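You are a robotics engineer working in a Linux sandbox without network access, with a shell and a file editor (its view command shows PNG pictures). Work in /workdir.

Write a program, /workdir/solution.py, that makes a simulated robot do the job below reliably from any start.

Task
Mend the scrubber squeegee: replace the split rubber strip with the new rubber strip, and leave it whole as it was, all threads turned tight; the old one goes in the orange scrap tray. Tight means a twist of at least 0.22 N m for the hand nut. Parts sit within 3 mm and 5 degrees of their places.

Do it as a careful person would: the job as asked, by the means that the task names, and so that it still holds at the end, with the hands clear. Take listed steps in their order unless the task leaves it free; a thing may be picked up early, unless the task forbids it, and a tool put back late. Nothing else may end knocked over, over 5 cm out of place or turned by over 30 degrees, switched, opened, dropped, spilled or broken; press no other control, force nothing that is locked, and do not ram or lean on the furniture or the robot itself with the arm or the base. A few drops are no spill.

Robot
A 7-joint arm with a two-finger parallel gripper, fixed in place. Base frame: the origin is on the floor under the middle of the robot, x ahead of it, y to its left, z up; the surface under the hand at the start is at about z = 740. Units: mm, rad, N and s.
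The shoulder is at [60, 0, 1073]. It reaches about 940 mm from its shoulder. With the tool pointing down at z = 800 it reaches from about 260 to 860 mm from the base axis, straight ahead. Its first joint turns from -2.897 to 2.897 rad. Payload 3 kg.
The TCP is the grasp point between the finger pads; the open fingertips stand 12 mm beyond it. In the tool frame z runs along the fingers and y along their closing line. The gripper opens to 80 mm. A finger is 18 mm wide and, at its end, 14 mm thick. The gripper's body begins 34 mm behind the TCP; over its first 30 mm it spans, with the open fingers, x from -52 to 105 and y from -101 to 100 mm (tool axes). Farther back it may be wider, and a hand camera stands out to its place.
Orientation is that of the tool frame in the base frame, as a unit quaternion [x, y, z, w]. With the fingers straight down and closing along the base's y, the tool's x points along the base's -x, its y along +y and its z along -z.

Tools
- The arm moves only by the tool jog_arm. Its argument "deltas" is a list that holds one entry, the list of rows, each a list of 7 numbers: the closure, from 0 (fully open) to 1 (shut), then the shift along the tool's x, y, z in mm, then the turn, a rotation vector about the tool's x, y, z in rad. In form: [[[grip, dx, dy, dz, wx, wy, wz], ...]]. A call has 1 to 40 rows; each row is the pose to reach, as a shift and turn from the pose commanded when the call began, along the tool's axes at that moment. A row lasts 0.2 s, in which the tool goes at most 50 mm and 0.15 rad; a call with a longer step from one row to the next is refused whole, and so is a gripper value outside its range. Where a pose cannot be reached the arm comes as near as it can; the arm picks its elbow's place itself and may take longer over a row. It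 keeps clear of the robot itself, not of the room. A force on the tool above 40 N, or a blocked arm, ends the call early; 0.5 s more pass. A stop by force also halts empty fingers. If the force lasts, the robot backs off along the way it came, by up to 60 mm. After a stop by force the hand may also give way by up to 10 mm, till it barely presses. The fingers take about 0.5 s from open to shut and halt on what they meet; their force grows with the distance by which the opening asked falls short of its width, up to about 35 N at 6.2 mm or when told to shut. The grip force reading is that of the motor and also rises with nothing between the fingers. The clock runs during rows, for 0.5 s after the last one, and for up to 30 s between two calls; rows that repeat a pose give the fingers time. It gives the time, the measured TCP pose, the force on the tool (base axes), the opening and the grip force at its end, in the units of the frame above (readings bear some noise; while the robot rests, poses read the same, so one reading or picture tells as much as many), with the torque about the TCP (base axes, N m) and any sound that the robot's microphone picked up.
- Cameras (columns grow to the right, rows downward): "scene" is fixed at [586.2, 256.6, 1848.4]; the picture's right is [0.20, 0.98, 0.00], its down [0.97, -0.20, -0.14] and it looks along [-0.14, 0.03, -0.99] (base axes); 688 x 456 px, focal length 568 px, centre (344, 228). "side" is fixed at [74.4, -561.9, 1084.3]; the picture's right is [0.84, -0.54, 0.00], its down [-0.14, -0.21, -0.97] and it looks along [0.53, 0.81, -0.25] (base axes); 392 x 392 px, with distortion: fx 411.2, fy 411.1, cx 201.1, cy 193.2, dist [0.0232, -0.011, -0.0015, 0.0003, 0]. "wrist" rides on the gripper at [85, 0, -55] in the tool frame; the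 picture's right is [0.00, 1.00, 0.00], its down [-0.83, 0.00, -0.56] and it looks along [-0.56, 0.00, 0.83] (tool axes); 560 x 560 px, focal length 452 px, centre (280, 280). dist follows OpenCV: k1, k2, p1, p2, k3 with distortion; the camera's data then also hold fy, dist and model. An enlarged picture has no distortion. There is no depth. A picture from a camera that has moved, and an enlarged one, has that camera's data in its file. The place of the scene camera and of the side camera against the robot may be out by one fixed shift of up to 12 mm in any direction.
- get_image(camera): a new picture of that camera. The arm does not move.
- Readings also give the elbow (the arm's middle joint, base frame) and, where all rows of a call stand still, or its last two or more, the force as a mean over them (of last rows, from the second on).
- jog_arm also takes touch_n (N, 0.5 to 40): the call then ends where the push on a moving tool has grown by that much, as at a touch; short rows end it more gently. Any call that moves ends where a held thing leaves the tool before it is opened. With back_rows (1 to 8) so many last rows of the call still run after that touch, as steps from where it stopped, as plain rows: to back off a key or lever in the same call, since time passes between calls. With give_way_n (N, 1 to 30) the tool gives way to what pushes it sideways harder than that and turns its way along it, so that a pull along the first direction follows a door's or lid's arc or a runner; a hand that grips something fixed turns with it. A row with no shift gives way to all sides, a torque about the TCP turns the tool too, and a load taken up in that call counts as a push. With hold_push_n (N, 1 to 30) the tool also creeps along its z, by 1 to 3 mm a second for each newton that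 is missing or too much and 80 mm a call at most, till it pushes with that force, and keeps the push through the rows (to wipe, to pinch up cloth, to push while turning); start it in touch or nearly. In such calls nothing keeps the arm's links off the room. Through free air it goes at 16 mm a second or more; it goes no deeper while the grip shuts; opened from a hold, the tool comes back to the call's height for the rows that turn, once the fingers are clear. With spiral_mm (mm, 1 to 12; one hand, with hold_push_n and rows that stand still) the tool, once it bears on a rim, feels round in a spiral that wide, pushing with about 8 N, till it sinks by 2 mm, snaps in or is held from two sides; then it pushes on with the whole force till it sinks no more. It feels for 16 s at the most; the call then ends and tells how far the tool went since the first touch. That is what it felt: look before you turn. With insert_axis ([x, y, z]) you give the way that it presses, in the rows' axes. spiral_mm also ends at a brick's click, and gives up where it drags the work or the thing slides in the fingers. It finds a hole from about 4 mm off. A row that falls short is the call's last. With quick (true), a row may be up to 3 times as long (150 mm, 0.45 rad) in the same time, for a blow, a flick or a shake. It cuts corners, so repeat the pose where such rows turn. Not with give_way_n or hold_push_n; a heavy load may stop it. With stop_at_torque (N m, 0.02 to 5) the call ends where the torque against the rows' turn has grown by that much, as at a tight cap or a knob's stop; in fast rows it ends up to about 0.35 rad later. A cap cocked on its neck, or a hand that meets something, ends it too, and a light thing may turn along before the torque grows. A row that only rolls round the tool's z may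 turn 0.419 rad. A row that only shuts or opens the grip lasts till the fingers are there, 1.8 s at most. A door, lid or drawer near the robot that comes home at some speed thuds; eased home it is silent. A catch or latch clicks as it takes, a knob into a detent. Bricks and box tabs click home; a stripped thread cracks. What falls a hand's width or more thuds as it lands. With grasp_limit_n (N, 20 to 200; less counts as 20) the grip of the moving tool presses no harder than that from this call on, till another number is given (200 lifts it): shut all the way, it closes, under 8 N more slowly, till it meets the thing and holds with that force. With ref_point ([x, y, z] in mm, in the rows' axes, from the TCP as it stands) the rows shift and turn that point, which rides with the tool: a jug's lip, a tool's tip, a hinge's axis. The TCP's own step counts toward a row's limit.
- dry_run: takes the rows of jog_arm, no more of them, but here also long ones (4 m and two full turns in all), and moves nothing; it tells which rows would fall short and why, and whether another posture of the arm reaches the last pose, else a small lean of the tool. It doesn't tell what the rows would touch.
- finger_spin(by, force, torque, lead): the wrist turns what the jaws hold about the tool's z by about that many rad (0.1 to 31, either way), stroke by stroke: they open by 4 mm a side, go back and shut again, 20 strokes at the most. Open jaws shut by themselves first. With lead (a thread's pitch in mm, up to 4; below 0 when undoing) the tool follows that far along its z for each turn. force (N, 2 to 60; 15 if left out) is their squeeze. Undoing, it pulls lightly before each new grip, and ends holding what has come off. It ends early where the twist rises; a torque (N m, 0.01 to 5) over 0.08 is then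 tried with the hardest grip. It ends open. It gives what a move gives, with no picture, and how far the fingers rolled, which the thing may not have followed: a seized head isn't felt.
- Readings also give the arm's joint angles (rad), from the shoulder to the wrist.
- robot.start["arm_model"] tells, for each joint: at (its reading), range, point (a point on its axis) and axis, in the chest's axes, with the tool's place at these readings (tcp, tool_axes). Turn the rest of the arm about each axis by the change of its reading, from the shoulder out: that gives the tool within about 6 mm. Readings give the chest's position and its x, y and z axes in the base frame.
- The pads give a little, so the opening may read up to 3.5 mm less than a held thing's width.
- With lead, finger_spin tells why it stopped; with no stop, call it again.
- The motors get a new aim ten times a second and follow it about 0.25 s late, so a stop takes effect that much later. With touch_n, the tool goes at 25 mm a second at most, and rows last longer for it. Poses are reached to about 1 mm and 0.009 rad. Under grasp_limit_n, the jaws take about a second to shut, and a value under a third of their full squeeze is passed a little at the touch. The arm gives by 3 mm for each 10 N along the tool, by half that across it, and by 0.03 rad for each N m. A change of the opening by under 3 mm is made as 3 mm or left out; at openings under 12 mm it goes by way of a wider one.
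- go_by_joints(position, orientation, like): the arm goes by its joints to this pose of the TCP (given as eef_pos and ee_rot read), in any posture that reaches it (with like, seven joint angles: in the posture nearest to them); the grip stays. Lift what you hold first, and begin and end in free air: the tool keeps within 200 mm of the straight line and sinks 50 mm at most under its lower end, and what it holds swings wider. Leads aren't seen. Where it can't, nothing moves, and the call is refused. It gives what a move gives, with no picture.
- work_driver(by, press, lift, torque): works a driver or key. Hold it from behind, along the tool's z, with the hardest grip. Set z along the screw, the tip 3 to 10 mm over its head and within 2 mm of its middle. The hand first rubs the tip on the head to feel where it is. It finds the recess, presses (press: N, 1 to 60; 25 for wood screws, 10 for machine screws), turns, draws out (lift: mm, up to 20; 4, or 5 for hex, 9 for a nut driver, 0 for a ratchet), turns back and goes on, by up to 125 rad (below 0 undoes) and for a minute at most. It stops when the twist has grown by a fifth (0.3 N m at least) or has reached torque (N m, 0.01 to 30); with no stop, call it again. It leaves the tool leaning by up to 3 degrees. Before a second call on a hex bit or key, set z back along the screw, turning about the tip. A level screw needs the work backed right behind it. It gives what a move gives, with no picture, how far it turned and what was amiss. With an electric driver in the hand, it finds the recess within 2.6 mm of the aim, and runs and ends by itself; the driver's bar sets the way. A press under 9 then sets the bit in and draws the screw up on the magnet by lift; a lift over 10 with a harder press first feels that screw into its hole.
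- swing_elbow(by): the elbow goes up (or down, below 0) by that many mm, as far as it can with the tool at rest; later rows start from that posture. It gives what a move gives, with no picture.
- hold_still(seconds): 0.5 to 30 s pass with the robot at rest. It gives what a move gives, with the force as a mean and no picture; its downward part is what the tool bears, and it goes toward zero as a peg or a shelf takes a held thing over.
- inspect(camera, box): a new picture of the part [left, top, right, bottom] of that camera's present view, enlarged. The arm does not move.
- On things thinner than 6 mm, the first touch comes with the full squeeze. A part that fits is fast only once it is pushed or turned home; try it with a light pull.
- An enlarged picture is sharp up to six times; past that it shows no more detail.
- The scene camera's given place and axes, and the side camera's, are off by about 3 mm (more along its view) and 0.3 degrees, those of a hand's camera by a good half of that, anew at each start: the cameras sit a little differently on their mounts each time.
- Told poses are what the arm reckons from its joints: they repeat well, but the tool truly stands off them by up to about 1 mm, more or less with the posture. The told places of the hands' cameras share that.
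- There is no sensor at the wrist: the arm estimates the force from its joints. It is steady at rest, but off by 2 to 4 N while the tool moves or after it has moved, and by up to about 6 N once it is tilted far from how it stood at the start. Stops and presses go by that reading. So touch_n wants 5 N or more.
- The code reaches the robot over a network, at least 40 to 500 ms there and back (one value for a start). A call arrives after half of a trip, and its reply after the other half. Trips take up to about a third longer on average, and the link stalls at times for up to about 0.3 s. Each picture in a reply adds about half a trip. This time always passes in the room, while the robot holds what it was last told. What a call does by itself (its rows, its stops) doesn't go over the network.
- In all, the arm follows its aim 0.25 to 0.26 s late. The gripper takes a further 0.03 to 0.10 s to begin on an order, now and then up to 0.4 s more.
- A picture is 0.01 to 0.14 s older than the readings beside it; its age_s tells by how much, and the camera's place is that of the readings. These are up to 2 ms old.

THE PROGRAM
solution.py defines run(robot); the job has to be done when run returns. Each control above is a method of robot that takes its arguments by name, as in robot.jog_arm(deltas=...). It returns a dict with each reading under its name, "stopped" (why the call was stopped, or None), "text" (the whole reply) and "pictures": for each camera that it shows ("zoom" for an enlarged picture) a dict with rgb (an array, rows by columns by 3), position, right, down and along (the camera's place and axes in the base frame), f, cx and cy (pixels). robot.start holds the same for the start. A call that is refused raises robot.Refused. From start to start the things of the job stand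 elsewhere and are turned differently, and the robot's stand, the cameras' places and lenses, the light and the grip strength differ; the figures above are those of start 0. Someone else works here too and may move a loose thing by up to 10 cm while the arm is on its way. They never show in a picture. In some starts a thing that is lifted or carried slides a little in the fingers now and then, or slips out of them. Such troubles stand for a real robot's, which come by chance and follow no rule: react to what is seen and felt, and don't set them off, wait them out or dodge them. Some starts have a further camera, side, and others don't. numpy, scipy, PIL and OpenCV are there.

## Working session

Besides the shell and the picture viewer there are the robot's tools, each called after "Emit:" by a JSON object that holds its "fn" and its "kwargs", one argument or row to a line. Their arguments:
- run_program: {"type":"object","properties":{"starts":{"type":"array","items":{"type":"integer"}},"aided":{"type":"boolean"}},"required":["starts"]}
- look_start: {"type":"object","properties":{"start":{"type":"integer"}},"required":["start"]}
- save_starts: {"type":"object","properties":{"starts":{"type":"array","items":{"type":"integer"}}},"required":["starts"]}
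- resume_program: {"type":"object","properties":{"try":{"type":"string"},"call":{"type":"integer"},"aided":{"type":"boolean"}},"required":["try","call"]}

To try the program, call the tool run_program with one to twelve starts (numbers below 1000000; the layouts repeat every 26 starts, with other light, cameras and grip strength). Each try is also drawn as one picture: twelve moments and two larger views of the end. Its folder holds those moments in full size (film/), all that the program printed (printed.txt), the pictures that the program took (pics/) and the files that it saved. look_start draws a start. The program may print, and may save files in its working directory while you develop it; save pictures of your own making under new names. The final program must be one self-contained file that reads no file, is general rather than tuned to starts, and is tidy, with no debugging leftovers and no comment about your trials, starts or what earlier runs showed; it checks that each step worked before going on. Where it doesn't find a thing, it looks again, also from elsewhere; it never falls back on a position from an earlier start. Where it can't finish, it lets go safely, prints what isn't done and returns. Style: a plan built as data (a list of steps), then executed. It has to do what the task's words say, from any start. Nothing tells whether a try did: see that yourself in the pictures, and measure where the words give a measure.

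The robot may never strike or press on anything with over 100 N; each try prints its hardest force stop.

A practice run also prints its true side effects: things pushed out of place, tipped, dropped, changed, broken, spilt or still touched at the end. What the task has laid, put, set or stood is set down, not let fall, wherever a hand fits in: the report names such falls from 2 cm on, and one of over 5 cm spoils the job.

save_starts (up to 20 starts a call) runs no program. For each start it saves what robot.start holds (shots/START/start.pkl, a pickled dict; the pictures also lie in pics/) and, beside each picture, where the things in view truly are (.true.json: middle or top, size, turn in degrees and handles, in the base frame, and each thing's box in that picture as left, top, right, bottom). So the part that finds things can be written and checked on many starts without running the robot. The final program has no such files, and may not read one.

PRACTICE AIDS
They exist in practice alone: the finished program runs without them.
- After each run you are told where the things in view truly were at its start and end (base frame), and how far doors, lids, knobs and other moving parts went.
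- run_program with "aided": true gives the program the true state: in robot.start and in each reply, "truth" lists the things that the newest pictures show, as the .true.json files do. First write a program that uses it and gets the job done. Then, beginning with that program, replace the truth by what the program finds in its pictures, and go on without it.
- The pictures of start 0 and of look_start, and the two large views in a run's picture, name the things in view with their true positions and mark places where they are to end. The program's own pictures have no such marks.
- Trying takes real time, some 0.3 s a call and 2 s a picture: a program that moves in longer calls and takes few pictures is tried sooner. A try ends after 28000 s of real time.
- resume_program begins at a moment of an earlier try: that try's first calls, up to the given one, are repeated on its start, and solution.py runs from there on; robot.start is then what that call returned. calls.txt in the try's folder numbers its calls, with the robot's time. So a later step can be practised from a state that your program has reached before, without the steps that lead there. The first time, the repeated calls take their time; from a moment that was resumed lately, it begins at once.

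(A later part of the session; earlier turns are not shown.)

```bash
cd /workdir && sed -n 1,440p solution.py
```

```text
"""Replace the split rubber strip of a scrubber squeegee with the new one.

Units are mm, rad and N, in the robot's base frame. Each long thing has axes of its own: u along it
(its yaw) and v across it, towards the squeegee's back. Its place is the middle of the line through
its two holes, on its top face.
"""
from collections import namedtuple
from contextlib import suppress
from itertools import product

import cv2
import numpy as np
from scipy.ndimage import gaussian_filter1d
from scipy.optimize import least_squares
from scipy.spatial.transform import Rotation

Pose = namedtuple("Pose", "at yaw")
Patch = namedtuple("Patch", "colours sign z u0 u1 v0 v1")
Flat = namedtuple("Flat", "name colours front back thick seat worn", defaults=[0.0])
Nut = namedtuple("Nut", "name colours u thick")
Hold = namedtuple("Hold", "thing offset axes")
Step = namedtuple("Step", "name action args")

Z = np.array([0.0, 0.0, 1.0])
FLAT = np.array([1.0, 1.0, 0.0])
SHOULDER = np.array([60.0, 0.0, 1073.0])
TABLE_Z, REST_Z, TRAY_FLOOR_Z, TRAY_RIM_Z, BEAM_Z, STUD_Z = 740.0, 754.0, 744.0, 770.0, 776.0, 802.0
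HALF_LENGTH, STUD_U, HOLE_RADIUS = 160.0, 100.0, 3.9
NUT_SEAT_Z, NUT_FREE_Z, THREAD_PITCH = 808.0, 814.0, 1.0
LEAD, FINGERTIP = 40.0, 12.0

GREY, RED, YELLOW, ORANGE, BROWN, DARK = range(6)
PALETTE = {(0.0, 0.0): GREY, (1.05, 0.22): RED, (0.41, 0.18): BROWN,
           (0.21, 0.95): YELLOW, (0.23, 1.5): YELLOW, (0.56, 0.54): ORANGE, (0.64, 0.95): ORANGE, (0.76, 1.5): ORANGE}

OLD = Flat("split strip", (BROWN,), -30.0, 15.0, 5.0, BEAM_Z, worn=4.9)
NEW = Flat("new strip", (RED,), -30.0, 15.0, 5.0, BEAM_Z)
BAR = Flat("clamp bar", (DARK,), -12.0, 12.0, 10.0, BEAM_Z + 5.0)
NUTS = (Nut("first hand nut", (YELLOW,), STUD_U, 17.0), Nut("second hand nut", (YELLOW,), -STUD_U, 17.0))
TRAY = Flat("scrap tray", (ORANGE,), -55.0, 55.0, 30.0, TABLE_Z)


class Trouble(Exception):
    """A step did not go as it should."""


class Unseen(Trouble):
    """A picture does not show what it should."""


class Missing(Unseen):
    """A thing is not there at all."""


class Flipped(Trouble):
    """A nut stands upside down."""


# ---------------------------------------------------------------- geometry

def wrap(angle):
    return (angle + np.pi) % (2 * np.pi) - np.pi


def axes(yaw):
    c, s = np.cos(yaw), np.sin(yaw)
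    return np.stack([c, s, 0 * c], -1), np.stack([-s, c, 0 * c], -1)


def bearing(vector):
    return np.arctan2(vector[..., 1], vector[..., 0])


def level(point, z):
    return point * FLAT + z * Z


def gap(a, b):
    return np.linalg.norm((a - b) * FLAT, axis=-1)


def spot(pose, along, across=0.0, z=None):
    u, v = axes(pose.yaw)
    point = pose.at + along * u + across * v
    return point if z is None else level(point, z)


def frame(yaw, pitch=0.0):
    return Rotation.from_euler("ZY", [yaw, pitch]).as_matrix()


def rotation(vector):
    return Rotation.from_rotvec(vector).as_matrix()


def rotation_vector(turn):
    return Rotation.from_matrix(turn).as_rotvec()


def middle(flat):
    return (flat.front + flat.back) / 2


def extent(thing):
    """Half the length of a thing, and its front and back across it."""
    if thing in NUTS:
        return 15.0, -15.0, 15.0
    return 180.0 if thing is TRAY else HALF_LENGTH, thing.front, thing.back


def breadth(thing):
    _, front, back = extent(thing)
    return back - front


def corners(pose, box, margin=0.0):
    u, front, back = np.add(box, [margin, -margin, margin])
    return np.array([spot(pose, *corner) for corner in ((-u, front), (u, front), (u, back), (-u, back))])


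# ---------------------------------------------------------------- pictures

CAMERA_AT = np.array([85.0, 0.0, -55.0])
CAMERA_AXES = np.array([[0.0, -125.0, -85.0], [1.0, 0.0, 0.0], [0.0, -85.0, 125.0]]) / [1, *[np.hypot(85, 125)] * 2]
FINGER_ROW = 0.72


class View:
    """A picture and its camera, corrected by a shift and a turn in the camera's own axes."""

    def __init__(self, picture, correction=np.zeros(6), on_hand=False):
        told = Rotation.from_matrix(np.column_stack([picture[k] for k in ("right", "down", "along")])).as_matrix()
        self.picture, self.on_hand = picture, on_hand
        self.rgb = picture["rgb"].astype(np.float32)
        self.at = np.array(picture["position"]) + told @ correction[:3]
        self.axes = told @ rotation(correction[3:])
        self.f, self.centre = picture["f"], np.array([picture["cx"], picture["cy"]]) - 0.5
        self.tool_axes = told @ CAMERA_AXES.T
        self.tool_at = np.array(picture["position"]) - self.tool_axes @ CAMERA_AT

    def project(self, points):
        q = (points - self.at) @ self.axes
        return self.centre + self.f * q[..., :2] / q[..., 2:]

    def rays(self, pixels):
        return np.insert((pixels - self.centre) / self.f, 2, 1.0, axis=-1) @ self.axes.T

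    def on_plane(self, pixels, z):
        rays = self.rays(pixels)
        return self.at + rays * (z - self.at[2]) / rays[..., 2:]

    def from_above(self, layer, pose, half, cell):
        """A layer of the picture laid on the level plane through a pose; columns run along u, rows along v."""
        u, v = axes(pose.yaw)
        basis = np.column_stack([cell * u, cell * v, pose.at - half * cell * (u + v) - self.at])
        lens = np.array([[self.f, 0, self.centre[0]], [0, self.f, self.centre[1]], [0, 0, 1]])
        return cv2.warpPerspective(layer, lens @ self.axes.T @ basis, (2 * half + 1,) * 2,
                                   flags=cv2.INTER_LINEAR | cv2.WARP_INVERSE_MAP)

    def colours(self):
        """The class of each pixel: the palette's nearest in log(red / green) and log(green / blue), the table being grey."""
        r, g, b = np.moveaxis(np.log(cv2.GaussianBlur(self.rgb, (0, 0), 0.8) + 4), -1, 0)
        chroma, light = np.stack([r - g, g - b], -1), (r + g + b) / 3
        off_centre = np.linalg.norm(np.moveaxis(np.indices(light.shape)[::-1], 0, -1) - self.centre, axis=-1) / self.f
        grey = (chroma[..., 0] < 0.32) & (chroma[..., 1] < 0.36) & (self.on_hand | (off_centre < 0.25))
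        chroma -= np.median(chroma[grey], axis=0)
        nearest = np.linalg.norm(chroma[..., None, :] - np.array(list(PALETTE), np.float32), axis=-1).argmin(-1)
        classes = np.array(list(PALETTE.values()))[nearest]
        classes[(classes == GREY) & (light < np.percentile(light[grey], 70) - 0.65)] = DARK
        return classes

    def open_pixels(self):
        """1 where the fingers cannot be in the way."""
        mask = np.ones(self.rgb.shape[:2], np.float32)
        if self.on_hand:
            mask[int(FINGER_ROW * len(mask)):] = 0
        return mask

    def shadow(self, outlines):
        """1 where the picture shows what lies inside any of these outlines."""
        mask = np.zeros(self.rgb.shape[:2], np.float32)
        for points in outlines:
            ahead = points + np.maximum(5 - (points - self.at) @ self.axes[:, 2:], 0) * self.axes[:, 2]
            cv2.fillConvexPoly(mask, cv2.convexHull(np.rint(self.project(ahead)).astype(np.int32)), 1)
        return mask


def outline(colours, z, u, v0, v1, rim=10.0, blur=0.0):
    """Patches for a rectangle of some colours with other colours all round it, beyond a blur along its sides."""
    return [Patch(colours, 1, z, -u, u, v0, v1),
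            Patch(colours, -1, z, -u, u, v0 - blur - rim, v0 - blur), Patch(colours, -1, z, -u, u, v1 + blur, v1 + blur + rim),
            Patch(colours, -1, z, -u - 2 * rim, -u, v0, v1), Patch(colours, -1, z, u, u + 2 * rim, v0, v1)]


def model_of(thing, top):
    """A loose thing with its top at some height. The bar's flanks and shadows round it are as dark as its top."""
    u, front, back = extent(thing)
    if thing is BAR:
        return outline(thing.colours, top, u, front, back, rim=6.0, blur=5.0)
    return outline(thing.colours, top - 6 if thing in NUTS else top, u, front, back, min((back - front) / 2, 20))


def squeegee_model(parts):
    """The squeegee with these parts on its studs, from the bottom up. The small nuts count several times over."""
    hose, layers = [Patch((DARK,), 1, 758, -12, 12, 22, 56)], [part for part in parts if part not in NUTS]
    if not layers:
        lip, before, _, *ends = outline((DARK,), 748, 158, -32, -18)
        return hose + [lip, before, *ends, Patch((DARK,), -1, BEAM_Z, -155, 155, -12, 2)]
    strip, top = layers[0], layers[0].seat + layers[0].thick
    if len(layers) == 1:
        return hose + model_of(strip, top)
    knobs = [Patch(nut.colours, 1, NUT_SEAT_Z - 6, nut.u - 12, nut.u + 12, -12, 12) for nut in parts if nut in NUTS]
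    return (hose + 6 * knobs + outline(strip.colours, top, HALF_LENGTH, strip.front, BAR.front)
            + [Patch((DARK, YELLOW), 1, top + BAR.thick, -HALF_LENGTH, HALF_LENGTH, BAR.front, BAR.back)])


def locate(view, model, near, reach, swing, hidden=None, avoid=()):
    """Where a model of coloured patches fits a view best, and how well (1 at best).

    The search goes up to reach from the place of near and up to swing from its yaw.
    """
    classes, seen = view.colours(), view.open_pixels() * (1 if hidden is None else 1 - hidden)
    votes = {p.colours: np.where(np.isin(classes, p.colours), seen, -seen) for p in model}
    size = max(max(np.abs(p[3:])) for p in model)

    def sums(layers, pose, n, cell):
        pad = int(size / cell) + 2
        tables = {key: cv2.integral(view.from_above(layers[key[0]], Pose(level(pose.at, key[1]), pose.yaw), n + pad, cell))
                  for key in {(p.colours, p.z) for p in model}}
        for p in model:
            u0, u1, v0, v1 = (slice(k, k + 2 * n + 1) for k in np.floor(np.array(p[3:]) / cell + pad + 1).astype(int))
            table = tables[p.colours, p.z]
            yield p.sign, cell ** 2 * (table[v1, u1] - table[v0, u1] - table[v1, u0] + table[v0, u0])

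    def search(near, reach, swing, cell, step):
        n, turns, found = int(reach / cell), int(swing / step), []
        grid = cell * np.arange(-n, n + 1)
        for yaw in near.yaw + step * np.arange(-turns, turns + 1):
            score = sum(sign * total for sign, total in sums(votes, Pose(near.at, yaw), n, cell))
            u, v = axes(yaw)
            for point in avoid:
                score[np.hypot(grid - (point - near.at) @ u, grid[:, None] - (point - near.at) @ v) < 25] = -np.inf
            row, column = np.unravel_index(score.argmax(), score.shape)
            found.append((score.max(), Pose(near.at + grid[column] * u + grid[row] * v, yaw)))
        return max(found, key=lambda entry: entry[0])

    _, pose = search(near, reach, swing, 4.0, 0.05)
    score, pose = search(pose, 10, min(swing, 0.05), 1.0, 0.006)
    visible = sum(total.item() for _, total in sums(dict.fromkeys(votes, seen), pose, 0, 1.0))
    area = sum((p.u1 - p.u0) * (p.v1 - p.v0) for p in model)
    return pose, score / max(visible, min(0.9 * area, 5000 if view.on_hand else np.inf))


# ---------------------------------------------------------------- close measurements

def sample(image, pixels):
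    grid = pixels.reshape(-1, pixels.shape[-2], 2).astype(np.float32)
    values = cv2.remap(image, grid[..., 0], grid[..., 1], cv2.INTER_LINEAR)
    return values.reshape(pixels.shape[:-1] + image.shape[2:])


def arc(centre, radius, count=40, towards=0.0, span=2 * np.pi):
    """Points and tangents of a level arc."""
    outward, tangents = axes(towards + span * ((np.arange(count) + 0.5) / count - 0.5))
    return centre + radius * outward, tangents


def match(view, curves, reach, ways=np.eye(3)[:2], calm=None):
    """The shift, along two ways, that lays curves on the edges of a view and calm points off them; None if none does."""
    points, tangents = (np.vstack(part) for part in zip(*curves))
    along = view.project(points + 0.01 * tangents) - view.project(points)
    along /= np.linalg.norm(along, axis=1, keepdims=True)
    scale = view.f / np.linalg.norm(points.mean(0) - view.at)

    def search(start, step, n, calm=None):
        soft = cv2.GaussianBlur(np.sqrt(view.rgb), (0, 0), max(0.8, 0.7 * step * scale))
        slopes = [cv2.Scharr(soft, -1, *order, scale=1 / 32) for order in ((1, 0), (0, 1))]
        shifts = start + step * np.mgrid[-n:n + 1, -n:n + 1].reshape(2, -1).T @ ways
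        gx, gy = (sample(slope, view.project(points + shifts[:, None])) for slope in slopes)
        across = np.linalg.norm(gx * along[:, 1:] - gy * along[:, :1], axis=-1)
        lengthwise = np.linalg.norm(gx * along[:, :1] + gy * along[:, 1:], axis=-1)
        edges, unrest = np.sqrt(np.maximum(across - lengthwise, 0)).mean(1), 0.0
        if calm is not None:
            unrest = sample(np.linalg.norm(np.dstack(slopes), axis=-1) ** 0.5, view.project(calm + shifts[:, None])).mean(1)
        best = np.argmax(edges - 1.2 * unrest)
        return shifts[best], edges[best], np.median(edges)

    shift, strength, usual = search(np.zeros(3), 0.3, int(reach / 0.3), calm)
    return search(shift, 0.04, 10)[0] if strength > max(0.3, usual * (3.5 if calm is None else 2.0)) else None


def see_nut(view, guess, reach=6.0, ways=np.eye(3)[:2]):
    """The middle of a nut's top, from the rings of its insert."""
    shift = match(view, [arc(guess, 4.75), arc(guess, 3.3)], reach, ways)
    if shift is None:
        raise Unseen("the nut is not where it should be")
    return guess + shift


def shows_boss(view, top):
    """Whether the rim of the round boss on a nut's underside shows round the middle of its top."""
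    soft = cv2.GaussianBlur(np.log(view.rgb + 4), (0, 0), 0.8)
    rings = sample(soft, view.project(np.array([arc(top, radius, 60)[0] for radius in (9.5, 10.5, 11.5, 12.5)])))
    plain, _, rim = np.median(np.linalg.norm(np.diff(rings, axis=0), axis=-1), axis=1)
    return rim > 0.1 + 2 * plain


def blob_near(view, mask, near, reach, least, most):
    """Hull and place of the blob of a mask that is nearest to a point, among those of some area in square mm."""
    blobs = cv2.morphologyEx(mask.astype(np.uint8), cv2.MORPH_OPEN, disc(7))
    contours, _ = cv2.findContours(blobs, cv2.RETR_EXTERNAL, cv2.CHAIN_APPROX_SIMPLE)
    cell, best = (np.linalg.norm(near - view.at) / view.f) ** 2, (None, None)
    for contour in contours:
        if least < cv2.contourArea(contour) * cell < most:
            hull = cv2.fillConvexPoly(np.zeros(mask.shape, np.uint8), cv2.convexHull(contour), 1)
            place = view.on_plane(np.argwhere(hull).mean(0)[::-1], near[2])
            if gap(place, near) < reach:
                reach, best = gap(place, near), (hull, place)
    return best


def see_knob(view, near):
    """Points on the rays to the middle of a nut that may lie anyhow and to the mouth of its hole, and its outline's spread."""
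    knob, centre = blob_near(view, (view.colours() == YELLOW) * view.open_pixels(), near, 70, 400, 3500)
    if knob is None:
        raise Unseen("the nut is not where it fell")
    red = view.rgb[..., 0]
    hole, mouth = blob_near(view, knob & (red < 0.6 * np.median(red[knob > 0])), centre, 12, 8, 90)
    return centre, centre if hole is None else mouth, np.cov(view.on_plane(np.argwhere(knob)[:, ::-1], near[2])[:, :2].T)


def see_stud(view, guess, foot_z, reach=12.0):
    """The middle of a stud's top, from its outline between its tip and its foot, which has no edges just outside."""
    away, length = bearing(guess - view.at), guess[2] - foot_z
    depths = np.arange(1.5, length, 0.8)[:, None]

    def contour(radius, face):
        flanks = [(guess + side * axes(away)[1] - depths * Z, np.tile(Z, (len(depths), 1))) for side in (-radius, radius)]
        return flanks + [face, arc(guess - Z, radius, 30, away, np.pi), arc(guess - length * Z, radius, 20, away + np.pi, np.pi)]

    calm = np.vstack([points for points, _ in contour(4.1, arc(guess, 1.0, 30))])
    shift = match(view, contour(3.0, arc(guess, 2.0, 20)), reach, calm=calm)
    if shift is None:
        raise Unseen("the stud is not where it should be")
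    return guess + shift


def cross_rays(sightings):
    """The point nearest to the rays of some (view, point) pairs."""
    rays = [(view.at, (point - view.at) / np.linalg.norm(point - view.at)) for view, point in sightings]
    normals = [np.eye(3) - np.outer(ray, ray) for _, ray in rays]
    return np.linalg.solve(sum(normals), sum(n @ start for n, (start, _) in zip(normals, rays)))


def long_edges(view, flat, origin, turn, slack):
    """Side and pixel of the first clear edge on each way outward from a flat part's middle line."""
    stations = np.arange(-150.0, 151.0, 2.0)
    stations = stations[np.abs(np.abs(stations) - STUD_U) > 8, None, None, None] + np.linspace(-1, 1, 9)[:, None, None]
    soft, free = cv2.GaussianBlur(np.sqrt(view.rgb), (0, 0), 0.8), view.open_pixels()

    def profiles(across):
        pixels = view.project(origin + stations * turn[:, 0] + np.outer(across, turn[:, 1]))
        pixels = pixels[(sample(free, pixels) > 0.99).all((1, 2))]
        if not len(pixels):
            raise Unseen(f"the {flat.name} is out of sight")
        return pixels.mean(1), np.linalg.norm(gaussian_filter1d(sample(soft, pixels).mean(1), 1.5, axis=1, order=1), axis=-1)

    found, grain = [], np.median(profiles(np.arange(-4.0, 4.0, 0.1))[1])
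    for side, edge in ((-1, flat.front + flat.worn), (1, flat.back)):
        for line, slope in zip(*profiles(edge + side * np.arange(-slack, slack, 0.1))):
            inner, least = slope[1:-1], max(0.01, 4 * grain, 0.35 * slope.max())
            peaks = np.flatnonzero((inner >= slope[:-2]) & (inner > slope[2:]) & (inner > least))
            if len(peaks):
                found.append((side, *line[peaks[0] + 1]))
    return np.array(found).reshape(-1, 3)


def see_edges(view, flat, origin, turn, slack=5.0):
    """Place and axes of a flat part from its two long edges, which leave open where it is lengthwise."""
    yaw, pitch = bearing(turn[:, 0]), -np.arcsin(turn[2, 0])
    for room in (slack, 3.0, 2.0):
        edges = long_edges(view, flat, origin, frame(yaw, pitch), room)
        sides, rays = edges[:, 0], view.rays(edges[:, 1:])
        wanted = np.where(sides < 0, flat.front + flat.worn, flat.back)

        def moved(x):
            return origin + x[0] * axes(yaw)[1] + x[1] * Z, yaw + x[2] / 100, pitch + x[3] / 100

        def misfit(x):
            at, *angles = moved(x)
            eye, sight = (view.at - at) @ frame(*angles), rays @ frame(*angles)
            depth = np.where((eye[1] - wanted) * sides > 0, -flat.thick, 0)
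            return np.r_[eye[1] + sight[:, 1] * (depth - eye[2]) / sight[:, 2] - wanted, 0.01 * x]

        x = least_squares(misfit, np.zeros(4), loss="soft_l1", f_scale=0.2).x
        x = least_squares(misfit, x, loss="cauchy", f_scale=0.1).x
        close = np.abs(misfit(x)[:-4]) < 0.35
        origin, yaw, pitch = moved(x)
    if min(close[sides == side].sum() for side in (-1, 1)) < 10:
        raise Unseen(f"the edges of the {flat.name} are not where they should be")
    return origin, frame(yaw, pitch)


def see_hole(view, flat, origin, turn):
    """Place and axes of a flat part, set right lengthwise by the hole at its leading end."""
    hole = origin + STUD_U * turn[:, 0]
    lower_rim = arc(hole - flat.thick * Z, HOLE_RADIUS, 12, bearing(hole - view.at), 2.0)
    shift = match(view, [arc(hole, HOLE_RADIUS), lower_rim], 12.0, turn.T[:2])
    if shift is None or abs(shift @ turn[:, 1]) > 1.2:
        raise Unseen(f"the hole of the {flat.name} is not where it should be")
    return origin + (shift @ turn[:, 0]) * turn[:, 0], turn


def see_flipped(view, flat, origin, turn):
    """Place and axes of a strip that lies upside down: it shows no wear, and its holes lie on the other side."""
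    origin, turn = see_edges(view, flat._replace(worn=0.0), origin, turn, 7.0)
    across = 2 * middle(flat) * turn[:, 1]
    origin, _ = see_hole(view, flat, origin + across, turn)
    return (origin, turn @ frame(np.pi)) if flat is NEW else (origin - across, turn)


def fit_mount(sightings, nuts):
    """The hand camera's correction and the nuts' places, from (picture, pixel, nut) sightings."""
    units = np.array([2.0, 2.0, 2.0, 0.003, 0.003, 0.003])

    def misfit(x):
        tops = x[6:].reshape(-1, 3)
        misses = [(View(picture, x[:6] * units).on_plane(pixel, tops[k, 2]) - tops[k])[:2] for picture, pixel, k in sightings]
        return np.r_[np.ravel(misses) / 0.15, x[:6], tops[:, 2] - NUT_SEAT_Z]

    fit = least_squares(misfit, np.r_[np.zeros(6), np.ravel(nuts)])
    if np.abs(fit.fun[:2 * len(sightings)]).max() * 0.15 > 0.7:
        raise Unseen("the looks at the nuts do not agree")
    return fit.x[:6] * units, fit.x[6:].reshape(-1, 3)


# ---------------------------------------------------------------- room on the table

WRIST_REACH, NEAREST_REACH, TOOL_LENGTH, ROLL_MIDDLE, BASE_RADIUS = 708.0, 305.0, 207.0, 1.25 * np.pi, 110.0
SQUEEGEE_BOX = (HALF_LENGTH, -30.0, 58.0)
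```

```bash
cd /workdir && sed -n 440,830p solution.py
```

```text
SQUEEGEE_BOX = (HALF_LENGTH, -30.0, 58.0)
SQUEEGEE_PARTS = ((HALF_LENGTH, -30.0, 15.0), (78.0, 15.0, 58.0))
REST_PARTS = ((0.0, (125.0, -17.0, 2.0)), (-125.0, (10.0, -43.0, 28.0)), (125.0, (10.0, -43.0, 28.0)))
HAND = np.array([[0, -60, 52], [0, -30, 52], [0, 0, 52], [0, 30, 52], [0, 60, 52], [40, 0, 45], [70, 0, 42]], float)
LEANING_HAND = np.array([[100, 0, 35], [50, 0, 35], *([u, v, 45] for u in (10, -45) for v in (-62, 0, 62)),
                         [-100, 0, 60], [-160, 0, 60]], float)
DRAGS = np.array([(0, 0), *((0, v) for v in (-55, -35, -20, 20, 35, 55)), *((u, 0) for u in (-100, -60, 60, 100))], float)


def disc(size):
    return cv2.getStructuringElement(cv2.MORPH_ELLIPSE, (size, size))


def discs_at(discs, at, yaw):
    """Middles of discs given as (u, v, radius), for many places and yaws at once."""
    u, v = axes(yaw)
    return at[..., None, :] + discs[:, :1] * u[..., None, :] + discs[:, 1:2] * v[..., None, :]


def body_discs(thing, lead=0.0):
    """Discs that cover a thing, from a point this far ahead of its middle."""
    if thing in NUTS:
        return np.array([[0.0, 0.0, 20.0]])
    return np.array([[u - lead, 0, breadth(thing) / 2 + 3] for u in np.linspace(10 - HALF_LENGTH, HALF_LENGTH - 10, 13)])


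def finger_discs(opening, radius):
    return np.array([[0, side * (opening / 2 + 7), radius] for side in (-1, 1)])


def load_discs(thing, lead):
    """Discs that cover a thing, gripped this far ahead of its middle, and the open fingers beside it."""
    return np.vstack([body_discs(thing, lead), finger_discs(breadth(thing) + 20, 13)])


def wrist_distance(at, pointing=-Z):
    """How far the wrist is from the shoulder with the tool at a place and pointing some way."""
    flange = at - TOOL_LENGTH * pointing - SHOULDER
    along = (flange * pointing).sum(-1)
    return np.hypot(along, np.sqrt((flange ** 2).sum(-1) - along ** 2) - 88)


def in_reach(at, pointing=-Z):
    return wrist_distance(at, pointing) <= WRIST_REACH and gap(at - TOOL_LENGTH * pointing, SHOULDER) >= NEAREST_REACH


def within_reach(pivot, at, turn):
    """A pose of the tool, drawn in where it is too far off, and leant outward about a point where it is too near."""
    outward, tangent = axes(bearing(at - SHOULDER))
    while wrist_distance(at) > WRIST_REACH:
        at = at - 5 * outward
    for lean in (rotation(angle * tangent) for angle in np.arange(0, 0.55, 0.03)):
        if in_reach(pivot + lean @ (at - pivot), lean @ turn[:, 2]):
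            break
    return pivot + lean @ (at - pivot), lean @ turn


def roll_middle(at):
    """The tool's heading at which its last joint is in the middle of its range."""
    return bearing(at - SHOULDER) + ROLL_MIDDLE


def unwrap(heading, at):
    return roll_middle(at) + wrap(heading - roll_middle(at))


def shortfall(have, want):
    return np.maximum(want - have, 0) ** 2


def reach_cost(at):
    """Grows towards both ends of the hand's reach."""
    inside = gap(at, SHOULDER) - NEAREST_REACH
    return 0.5 * shortfall(WRIST_REACH - wrist_distance(at), 45) + 5 * shortfall(inside, 25) + 0.03 * shortfall(inside, 90)


class Table:
    """Clear top, edges and tall things of the table, from a scene view. Beyond its ends there may be walls."""
    CELL, HALF = 4.0, 220

    def __init__(self, view, squeegee, tray, parts):
        self.pose = Pose(level(squeegee.at, TABLE_Z), squeegee.yaw)
        logs = np.log(cv2.GaussianBlur(view.rgb, (0, 0), 1.3) + 4)
        slope = np.hypot(*(cv2.Scharr(logs, -1, *order, scale=1 / 32) for order in ((1, 0), (0, 1)))).max(-1)
        plain = view.from_above((slope < 0.026).astype(np.float32), self.pose, self.HALF, self.CELL) > 0.9
        chroma = cv2.blur(np.diff(view.from_above(logs, self.pose, self.HALF, self.CELL)), (3, 3))
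        beside = self.cover([(squeegee, SQUEEGEE_BOX)], 45) & plain
        plain &= np.linalg.norm(chroma - np.median(chroma[beside], axis=0), axis=-1) < 0.08
        plain = cv2.morphologyEx(plain.astype(np.uint8), cv2.MORPH_OPEN, disc(7))
        _, regions = cv2.connectedComponents(plain | self.cover(parts, 25), connectivity=4)
        clear = np.isin(regions, np.flatnonzero(np.bincount(regions[beside])[1:] > 20) + 1) & (plain > 0)
        low_things = [(tray, extent(TRAY)), *parts]
        low = self.cover([(squeegee, SQUEEGEE_BOX), *low_things], 35)
        top = np.zeros(clear.shape, np.uint8)
        cv2.fillConvexPoly(top, cv2.convexHull(cv2.findNonZero((clear | self.cover(low_things, 0)).astype(np.uint8))), 1)
        tall = cv2.morphologyEx((~clear & ~low).astype(np.uint8), cv2.MORPH_OPEN, disc(9))
        tall[:self.HALF] = 0
        tall[np.maximum.accumulate((top | self.cover(low_things, 70))[::-1])[::-1] == 0] = 1
        cv2.circle(tall, self.cells(SHOULDER).tolist(), int(BASE_RADIUS / self.CELL), 1, -1)
        self.clear, self.top, self.headroom = (self.distances(mask) for mask in (clear, top, tall == 0))
        self.berth = self.distances(~self.cover([(squeegee, SQUEEGEE_BOX)], 0))

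    def cells(self, points):
        local = np.stack([(points - self.pose.at) @ axis for axis in axes(self.pose.yaw)], -1)
        return np.clip(np.rint(local / self.CELL) + self.HALF, 0, 2 * self.HALF).astype(np.int32)

    def cover(self, boxes, margin):
        mask = np.zeros((2 * self.HALF + 1,) * 2, np.uint8)
        for pose, box in boxes:
            cv2.fillConvexPoly(mask, self.cells(corners(pose, box, margin)), 1)
        return mask > 0

    def distances(self, mask):
        """The distance to a mask's border: above 0 inside it, below 0 outside."""
        inside, outside = (cv2.distanceTransform(m.astype(np.uint8), cv2.DIST_L2, 5) for m in (mask > 0, mask == 0))
        return self.CELL * (inside - outside)

    def obstacles(self, boxes, squeegee, tray):
        """Distances from some low things, and from the squeegee and the tray's walls, where the fingers flare."""
        walls = self.cover([(tray, extent(TRAY))], 6) & ~self.cover([(tray, extent(TRAY))], -10)
        return self.distances(~(self.cover(boxes, -2) | self.cover([(squeegee, box) for box in SQUEEGEE_PARTS], 6) | walls))

    def clearances(self, field, discs, at, yaw):
        cells = self.cells(discs_at(discs, at, yaw))
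        return field[cells[..., 1], cells[..., 0]] - discs[:, 2]

    def room(self, field, discs, at, yaw):
        return self.clearances(field, discs, at, yaw).min(-1)

    def drag_cost(self, field, flat, pose, shift):
        """Grows where a shift pushes a flat part into things or towards the table's edge."""
        way = spot(pose, 0, middle(flat)) + np.outer(np.linspace(0, 1, 5), shift)
        discs, yaws = body_discs(flat), np.full(len(way), pose.yaw)
        rooms = self.clearances(field, discs, way, yaws)
        return (0.3 * np.linalg.norm(shift) + shortfall(rooms, np.minimum(rooms[0], -5) - 4).sum()
                + shortfall(self.room(self.top, discs, way, yaws)[-1], 0))

    def hand_cost(self, at, yaw, posts=()):
        """Grows where the hand, pointing down, nears tall things, posts or the ends of the arm's reach."""
        cost = shortfall(self.room(self.headroom, HAND, at, yaw), 15)
        middles = discs_at(HAND, at, yaw)
        for post in posts:
            cost = cost + 12 * shortfall((gap(middles, post) - HAND[:, 2]).min(-1), 12)
        cost = cost + 3 * shortfall(WRIST_REACH - wrist_distance(at), 5) + shortfall(gap(at, SHOULDER), NEAREST_REACH)
        return cost + 3000 * shortfall(np.pi - np.abs(wrap(yaw - roll_middle(at))), 1.0)

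    def best_spot(self, source, cost_of):
        """The place and heading for the hand over the clear top that cost least, with the way there from a source."""
        grid = 12.0 * np.mgrid[-45:46, -30:26].reshape(2, -1).T
        places = level(self.pose.at + grid @ np.array(axes(self.pose.yaw)), TABLE_Z + 15)
        places = places[self.room(self.clear, np.zeros((1, 3)), places, np.zeros(len(places))) > 20]
        best = (np.inf, None)
        for turn in np.radians(np.arange(-180, 180, 10)):
            cost = cost_of(places, np.full(len(places), source.yaw + turn)) + gap(places, source.at) + 60 * abs(turn)
            if len(cost) and cost.min() < best[0]:
                best = (cost.min(), Pose(places[cost.argmin()], source.yaw + turn))
        if best[0] > 6000:
            raise Trouble("there is no free spot on the table")
        return best[1]

    def free_spot(self, thing, lead, source, posts, taken=()):
        """The best pose of the hand for setting a thing down: clear of the squeegee and of the table's edge, handy to pick up."""
        discs, (berth, verge, regrip) = load_discs(thing, lead), (55, 75, 0.0) if thing in NUTS else (100, 50, LEAD - lead)

        def cost_of(places, yaws):
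            room = self.room(self.clear, discs, places, yaws)
            for point in taken:
                room = np.minimum(room, (gap(discs_at(discs, places, yaws), point) - discs[:, 2] - 25).min(-1))
            headroom = np.minimum(self.room(self.headroom, discs, places, yaws),
                                  self.room(self.headroom, discs, (places + source.at) / 2, (yaws + source.yaw) / 2))
            grips = places, places + regrip * axes(yaws)[0]
            hand = np.maximum(*(self.hand_cost(at, yaws, posts) + reach_cost(at) for at in grips))
            return (np.where(room < 0, np.inf, 4 * shortfall(room, 12)) + shortfall(headroom, 20) + hand
                    + 0.2 * shortfall(self.room(self.top, discs, places, yaws), verge)
                    + 0.06 * shortfall(self.room(self.berth, discs[:-2], places, yaws), berth))

        return self.best_spot(source, cost_of)

    def tipping_spot(self, field, source):
        """The best pose of the hand for tipping a nut over, with room for it to lean both ways."""
        def cost_of(places, yaws):
            rooms = [self.room(distances, LEANING_HAND, places, yaws) for distances in (field, self.headroom)]
            return (2 * shortfall(rooms[0], 12) + shortfall(rooms[1], 25) + self.hand_cost(places, yaws)
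                    + 2 * shortfall(self.room(self.clear, body_discs(NUTS[0]), places, yaws), 30)
                    + shortfall(140 - np.abs(gap(places, SHOULDER) - 490), 0))

        return self.best_spot(source, cost_of)

    def half_way(self, discs, start, end):
        """A pose between two of the hand that keeps a carried thing over the table and off tall things."""
        first, last = unwrap(start.yaw, start.at), unwrap(end.yaw, end.at)
        grid = np.mgrid[-6:7, -6:7, 0:5].reshape(3, -1).T
        vias = (start.at + end.at) / 2 + 25.0 * grid * FLAT
        yaws = first + (last - first) * grid[:, 2] / 4
        cost = gap(vias, start.at) + gap(vias, end.at) + 0.1 * gap(vias, (start.at + end.at) / 2) + 10 * np.abs(grid[:, 2] - 2)
        for at, yaw in ((start.at, first), (end.at, last)):
            for share in np.linspace(0.125, 1, 8):
                places, headings = at + share * (vias - at), yaw + share * (yaws - yaw)
                cost += 0.1 * self.hand_cost(places, headings)
                cost += 0.1 * shortfall(self.room(self.headroom, discs, places, headings), 35)
                cost += 0.01 * shortfall(self.room(self.top, discs, places, headings), 10)
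        return Pose(vias[cost.argmin()], yaws[cost.argmin()])


# ---------------------------------------------------------------- the arm

FINE_SHIFT, FINE_TURN, SETTLING_ROWS = 1.0, 0.009, 3
HOME_RADIUS, HOME_Z = 350.0, 1050.0
HOME_JOINTS, RAISED_JOINTS = (-0.5, 0.0, 2.65, 0.0, 1.0), (0.3, 0.0, 0.0, 0.0)
NUT_OPENING, LOWEST_ON_STUD = 47.0, NUT_SEAT_Z - 1.0


def upright(heading):
    """The tool's axes with the fingers pointing down and its x along a heading."""
    return frame(heading) * [1, -1, -1]


def heading_of(turn):
    return np.arctan2(turn[1, 0] + turn[0, 1], turn[0, 0] - turn[1, 1])


class Arm:
    """Moves of the tool to poses in the base frame. The aim is the pose last commanded."""

    def __init__(self, robot):
        self.robot, self.reading, self.closure = robot, robot.start, 0.0
        self.aim_at, self.aim_axes = self.at, self.axes
        self.loaded, self.met = False, 0.0

    @property
    def at(self):
        return np.array(self.reading["eef_pos"], float)

    @property
    def axes(self):
        return Rotation.from_quat(self.reading["ee_rot"]).as_matrix()

    @property
    def joints(self):
        return np.array(self.reading["joint angles"])

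    @property
    def width(self):
        return self.reading["grip_width"]

    @property
    def twist(self):
        return self.reading["ft_torque"][2]

    def jog(self, rows, **options):
        """Run rows; True where they ended early by feel, as the options ask for."""
        rows = np.array(rows, float)
        self.reading, self.closure = self.robot.jog_arm(deltas=[rows.tolist()], **options), rows[-1, 0]
        stopped, short = self.reading["stopped"], any(key.startswith("out of reach") for key in self.reading)
        aim_at, aim_axes = self.aim_at + self.aim_axes @ rows[-1, 1:4], self.aim_axes @ rotation(rows[-1, 4:])
        shift, turn = self.at - aim_at, rotation_vector(self.axes @ aim_axes.T)
        trust = 1.0 if stopped or short else 0.25
        self.aim_at = aim_at + shift * np.where(np.abs(shift) > 1.1 * FINE_SHIFT, 1.0, trust)
        self.aim_axes = rotation(turn * np.where(np.abs(turn) > FINE_TURN, 1.0, trust)) @ aim_axes
        if self.loaded and self.width < 15:
            self.loaded = False
            raise Trouble("the part slipped out of the fingers")
        if short:
            raise Trouble("a pose is out of reach")
        if stopped and not options:
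            raise Trouble(stopped)
        return bool(stopped)

    def raise_elbow(self):
        """Bring the elbow back over the line from the shoulder to the tool, if it has swung aside."""
        aside = (np.array(self.reading["elbow"]) - SHOULDER) @ axes(bearing(self.at - SHOULDER))[1]
        if abs(aside) > 90:
            self.reading = self.robot.swing_elbow(by=200)

    def go(self, at, turn=None, pace=None, **options):
        """Go straight to a pose, turning the way round that the wrist allows, and settle; True where a touch ended it."""
        turn = self.aim_axes if turn is None else turn
        pace = pace or (25.0 if self.loaded else 45.0)
        ends = []
        for place, tool in ((self.aim_at, self.aim_axes), (at, turn)):
            heading = unwrap(heading_of(tool), place)
            ends.append(np.r_[place, heading, rotation_vector(upright(heading).T @ tool)])
        way = ends[1] - ends[0]
        count = int(max(np.linalg.norm(way[:3]) / pace, np.linalg.norm(way[3:]) / 0.11)) + 1
        shares = np.r_[np.arange(1, count + 1) / count, np.ones(0 if options else SETTLING_ROWS)]
        for part in np.array_split(ends[0] + np.outer(shares, way), (len(shares) + 39) // 40):
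            self.raise_elbow()
            rows = [[self.closure, *(pose[:3] - self.aim_at) @ self.aim_axes,
                     *rotation_vector(self.aim_axes.T @ upright(pose[3]) @ rotation(pose[4:]))] for pose in part]
            if self.jog(rows, **options):
                return True
        return False

    def go_by_joints(self, at, turn, posture):
        self.reading = self.robot.go_by_joints(position=at.tolist(), like=[float(angle) for angle in posture],
                                               orientation=Rotation.from_matrix(turn).as_quat().tolist())
        self.aim_at, self.aim_axes = self.at, self.axes
        if self.reading["stopped"]:
            raise Trouble(self.reading["stopped"])

    def sweep(self, azimuth, heading):
        """Go by the joints, elbow up, to a pose high over the table's edge in some direction from the shoulder."""
        at = level(SHOULDER + HOME_RADIUS * axes(azimuth)[0], HOME_Z)
        goal = at, upright(heading), [azimuth, *HOME_JOINTS, azimuth + np.pi - unwrap(heading, at)]
        try:
            self.go_by_joints(*goal)
        except self.robot.Refused:
            if not self.is_hooked():
                raise
            self.unhook()
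            self.go_by_joints(*goal)

    def pose_for(self, posture):
        """The tool's place and axes at some joint angles."""
        model = {key: np.array(value) for key, value in self.robot.start["arm_model"].items()}
        at, turn = model["tcp"], model["tool_axes"].T
        for change, point, axis in list(zip(posture - model["at"], model["point"], model["axis"]))[::-1]:
            at, turn = point + rotation(change * axis) @ (at - point), rotation(change * axis) @ turn
        return at + self.reading["chest position"], turn

    def is_hooked(self):
        """Whether the arm stands far round to one side, where the robot's own mast bars its way to the front."""
        azimuth = bearing(self.at - SHOULDER)
        shift = frame(-azimuth / 2) @ (self.at - SHOULDER) + SHOULDER - self.at
        row = [self.closure, *shift @ self.axes, *-azimuth / 2 * Z @ self.axes]
        return abs(azimuth) > 1.7 and "robot's body" in self.robot.dry_run(deltas=[[row]])["text"]

    def unhook(self):
        """Bring the arm out from behind the mast: back from it, straight up, round to the front and down."""
        side = np.sign(self.joints[0] + self.joints[2])
        away = side * axes(bearing(self.at - self.reading["elbow"]))[1]
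        self.go_by_joints(self.at + 130 * away, frame(0.4 * side) @ self.axes, self.joints)
        postures = [self.joints, self.joints + side * np.eye(7)[0], [2.2 * side, 0.0, 1.2 * side, *RAISED_JOINTS],
                    [0.8 * side, 0.0, 0.0, *RAISED_JOINTS], [0.8 * side, *HOME_JOINTS, 0.0]]
        for first, last in zip(postures, postures[1:]):
            for posture in np.linspace(first, last, 5)[1:]:
                self.go_by_joints(*self.pose_for(posture), posture)

    def feel(self, rise, touch=7.0):
        """Go slowly up, or down below 0, till a touch; tell how far short of the whole way it stopped."""
        goal = self.aim_at + rise * Z
        return abs(self.at[2] - goal[2]) if self.go(goal, pace=2.0, touch_n=touch) else 0.0

    def press(self, depth):
        """Go slowly down, pushing on past a light catch; tell how far short of the whole way it stopped."""
        short = self.feel(-depth, touch=6)
        return self.feel(-short, touch=11) if short else 0.0

    def feel_round(self):
        """Feel for a hole in a small spiral, and push in."""
        self.jog([[self.closure, 0, 0, 0, 0, 0, 0]] * 3, hold_push_n=9, spiral_mm=4)

    def drag(self, shift):
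        """Press lightly on what the fingertips touch, and take it along."""
        shares = np.r_[0, 0, np.linspace(0, 1, int(np.linalg.norm(shift) / 3) + 2)]
        self.jog([[self.closure, *share * shift @ self.aim_axes, 0, 0, 0] for share in shares], hold_push_n=5)

    def open(self, width):
        self.loaded = False
        self.jog([[1 - min(width, 80) / 80, 0, 0, 0, 0, 0, 0]])

    def shut(self, least, most):
        """Shut the fingers and note the width that they meet; open them again unless it is in a range."""
        opening = 80 * (1 - self.closure)
        self.jog([[1, 0, 0, 0, 0, 0, 0]])
        self.met = self.width
        if not least < self.met < most:
            self.open(opening)
            raise Trouble(f"the fingers shut to {self.met} mm, which is not the part's width")

    def screw(self, angle):
        """Turn a nut in the grip, following its thread; above 0 tightens."""
        count = int(abs(angle) / 0.4) + 1
        shares = [*np.arange(1, count + 1) / count, 1.0]
        sink = min(THREAD_PITCH * angle / (2 * np.pi), self.aim_at[2] - LOWEST_ON_STUD)
        shut = [[1, 0, 0, 0, 0, 0, 0]] if self.closure < 1 else []
        self.jog(shut + [[1, 0, 0, share * sink, 0, 0, share * angle] for share in shares])

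    def swing(self, angle):
        """Let go of a nut and turn round it."""
        count = int(abs(angle) / 0.4) + 1
        self.jog([[1 - NUT_OPENING / 80, 0, 0, 0, 0, 0, share * angle] for share in [*np.arange(count + 1) / count, 1.0]])


# ---------------------------------------------------------------- the job

CRUISE_Z, NUT_GRIP_DEPTH = 840.0, 4.0
GRIP_HEIGHT = {OLD: -1.0, NEW: -1.0, BAR: 2.7}
TIGHT_TWIST = 0.3
GAUGING_LOOKS = ((1.5, 15, 90), (1.5, 55, 90), (1.5, 0, 25), (0, 45, 42), (-1.5, 45, 42), (-1.5, 0, 25))
TIPPING_PITCHES = np.radians([52, -25])
```

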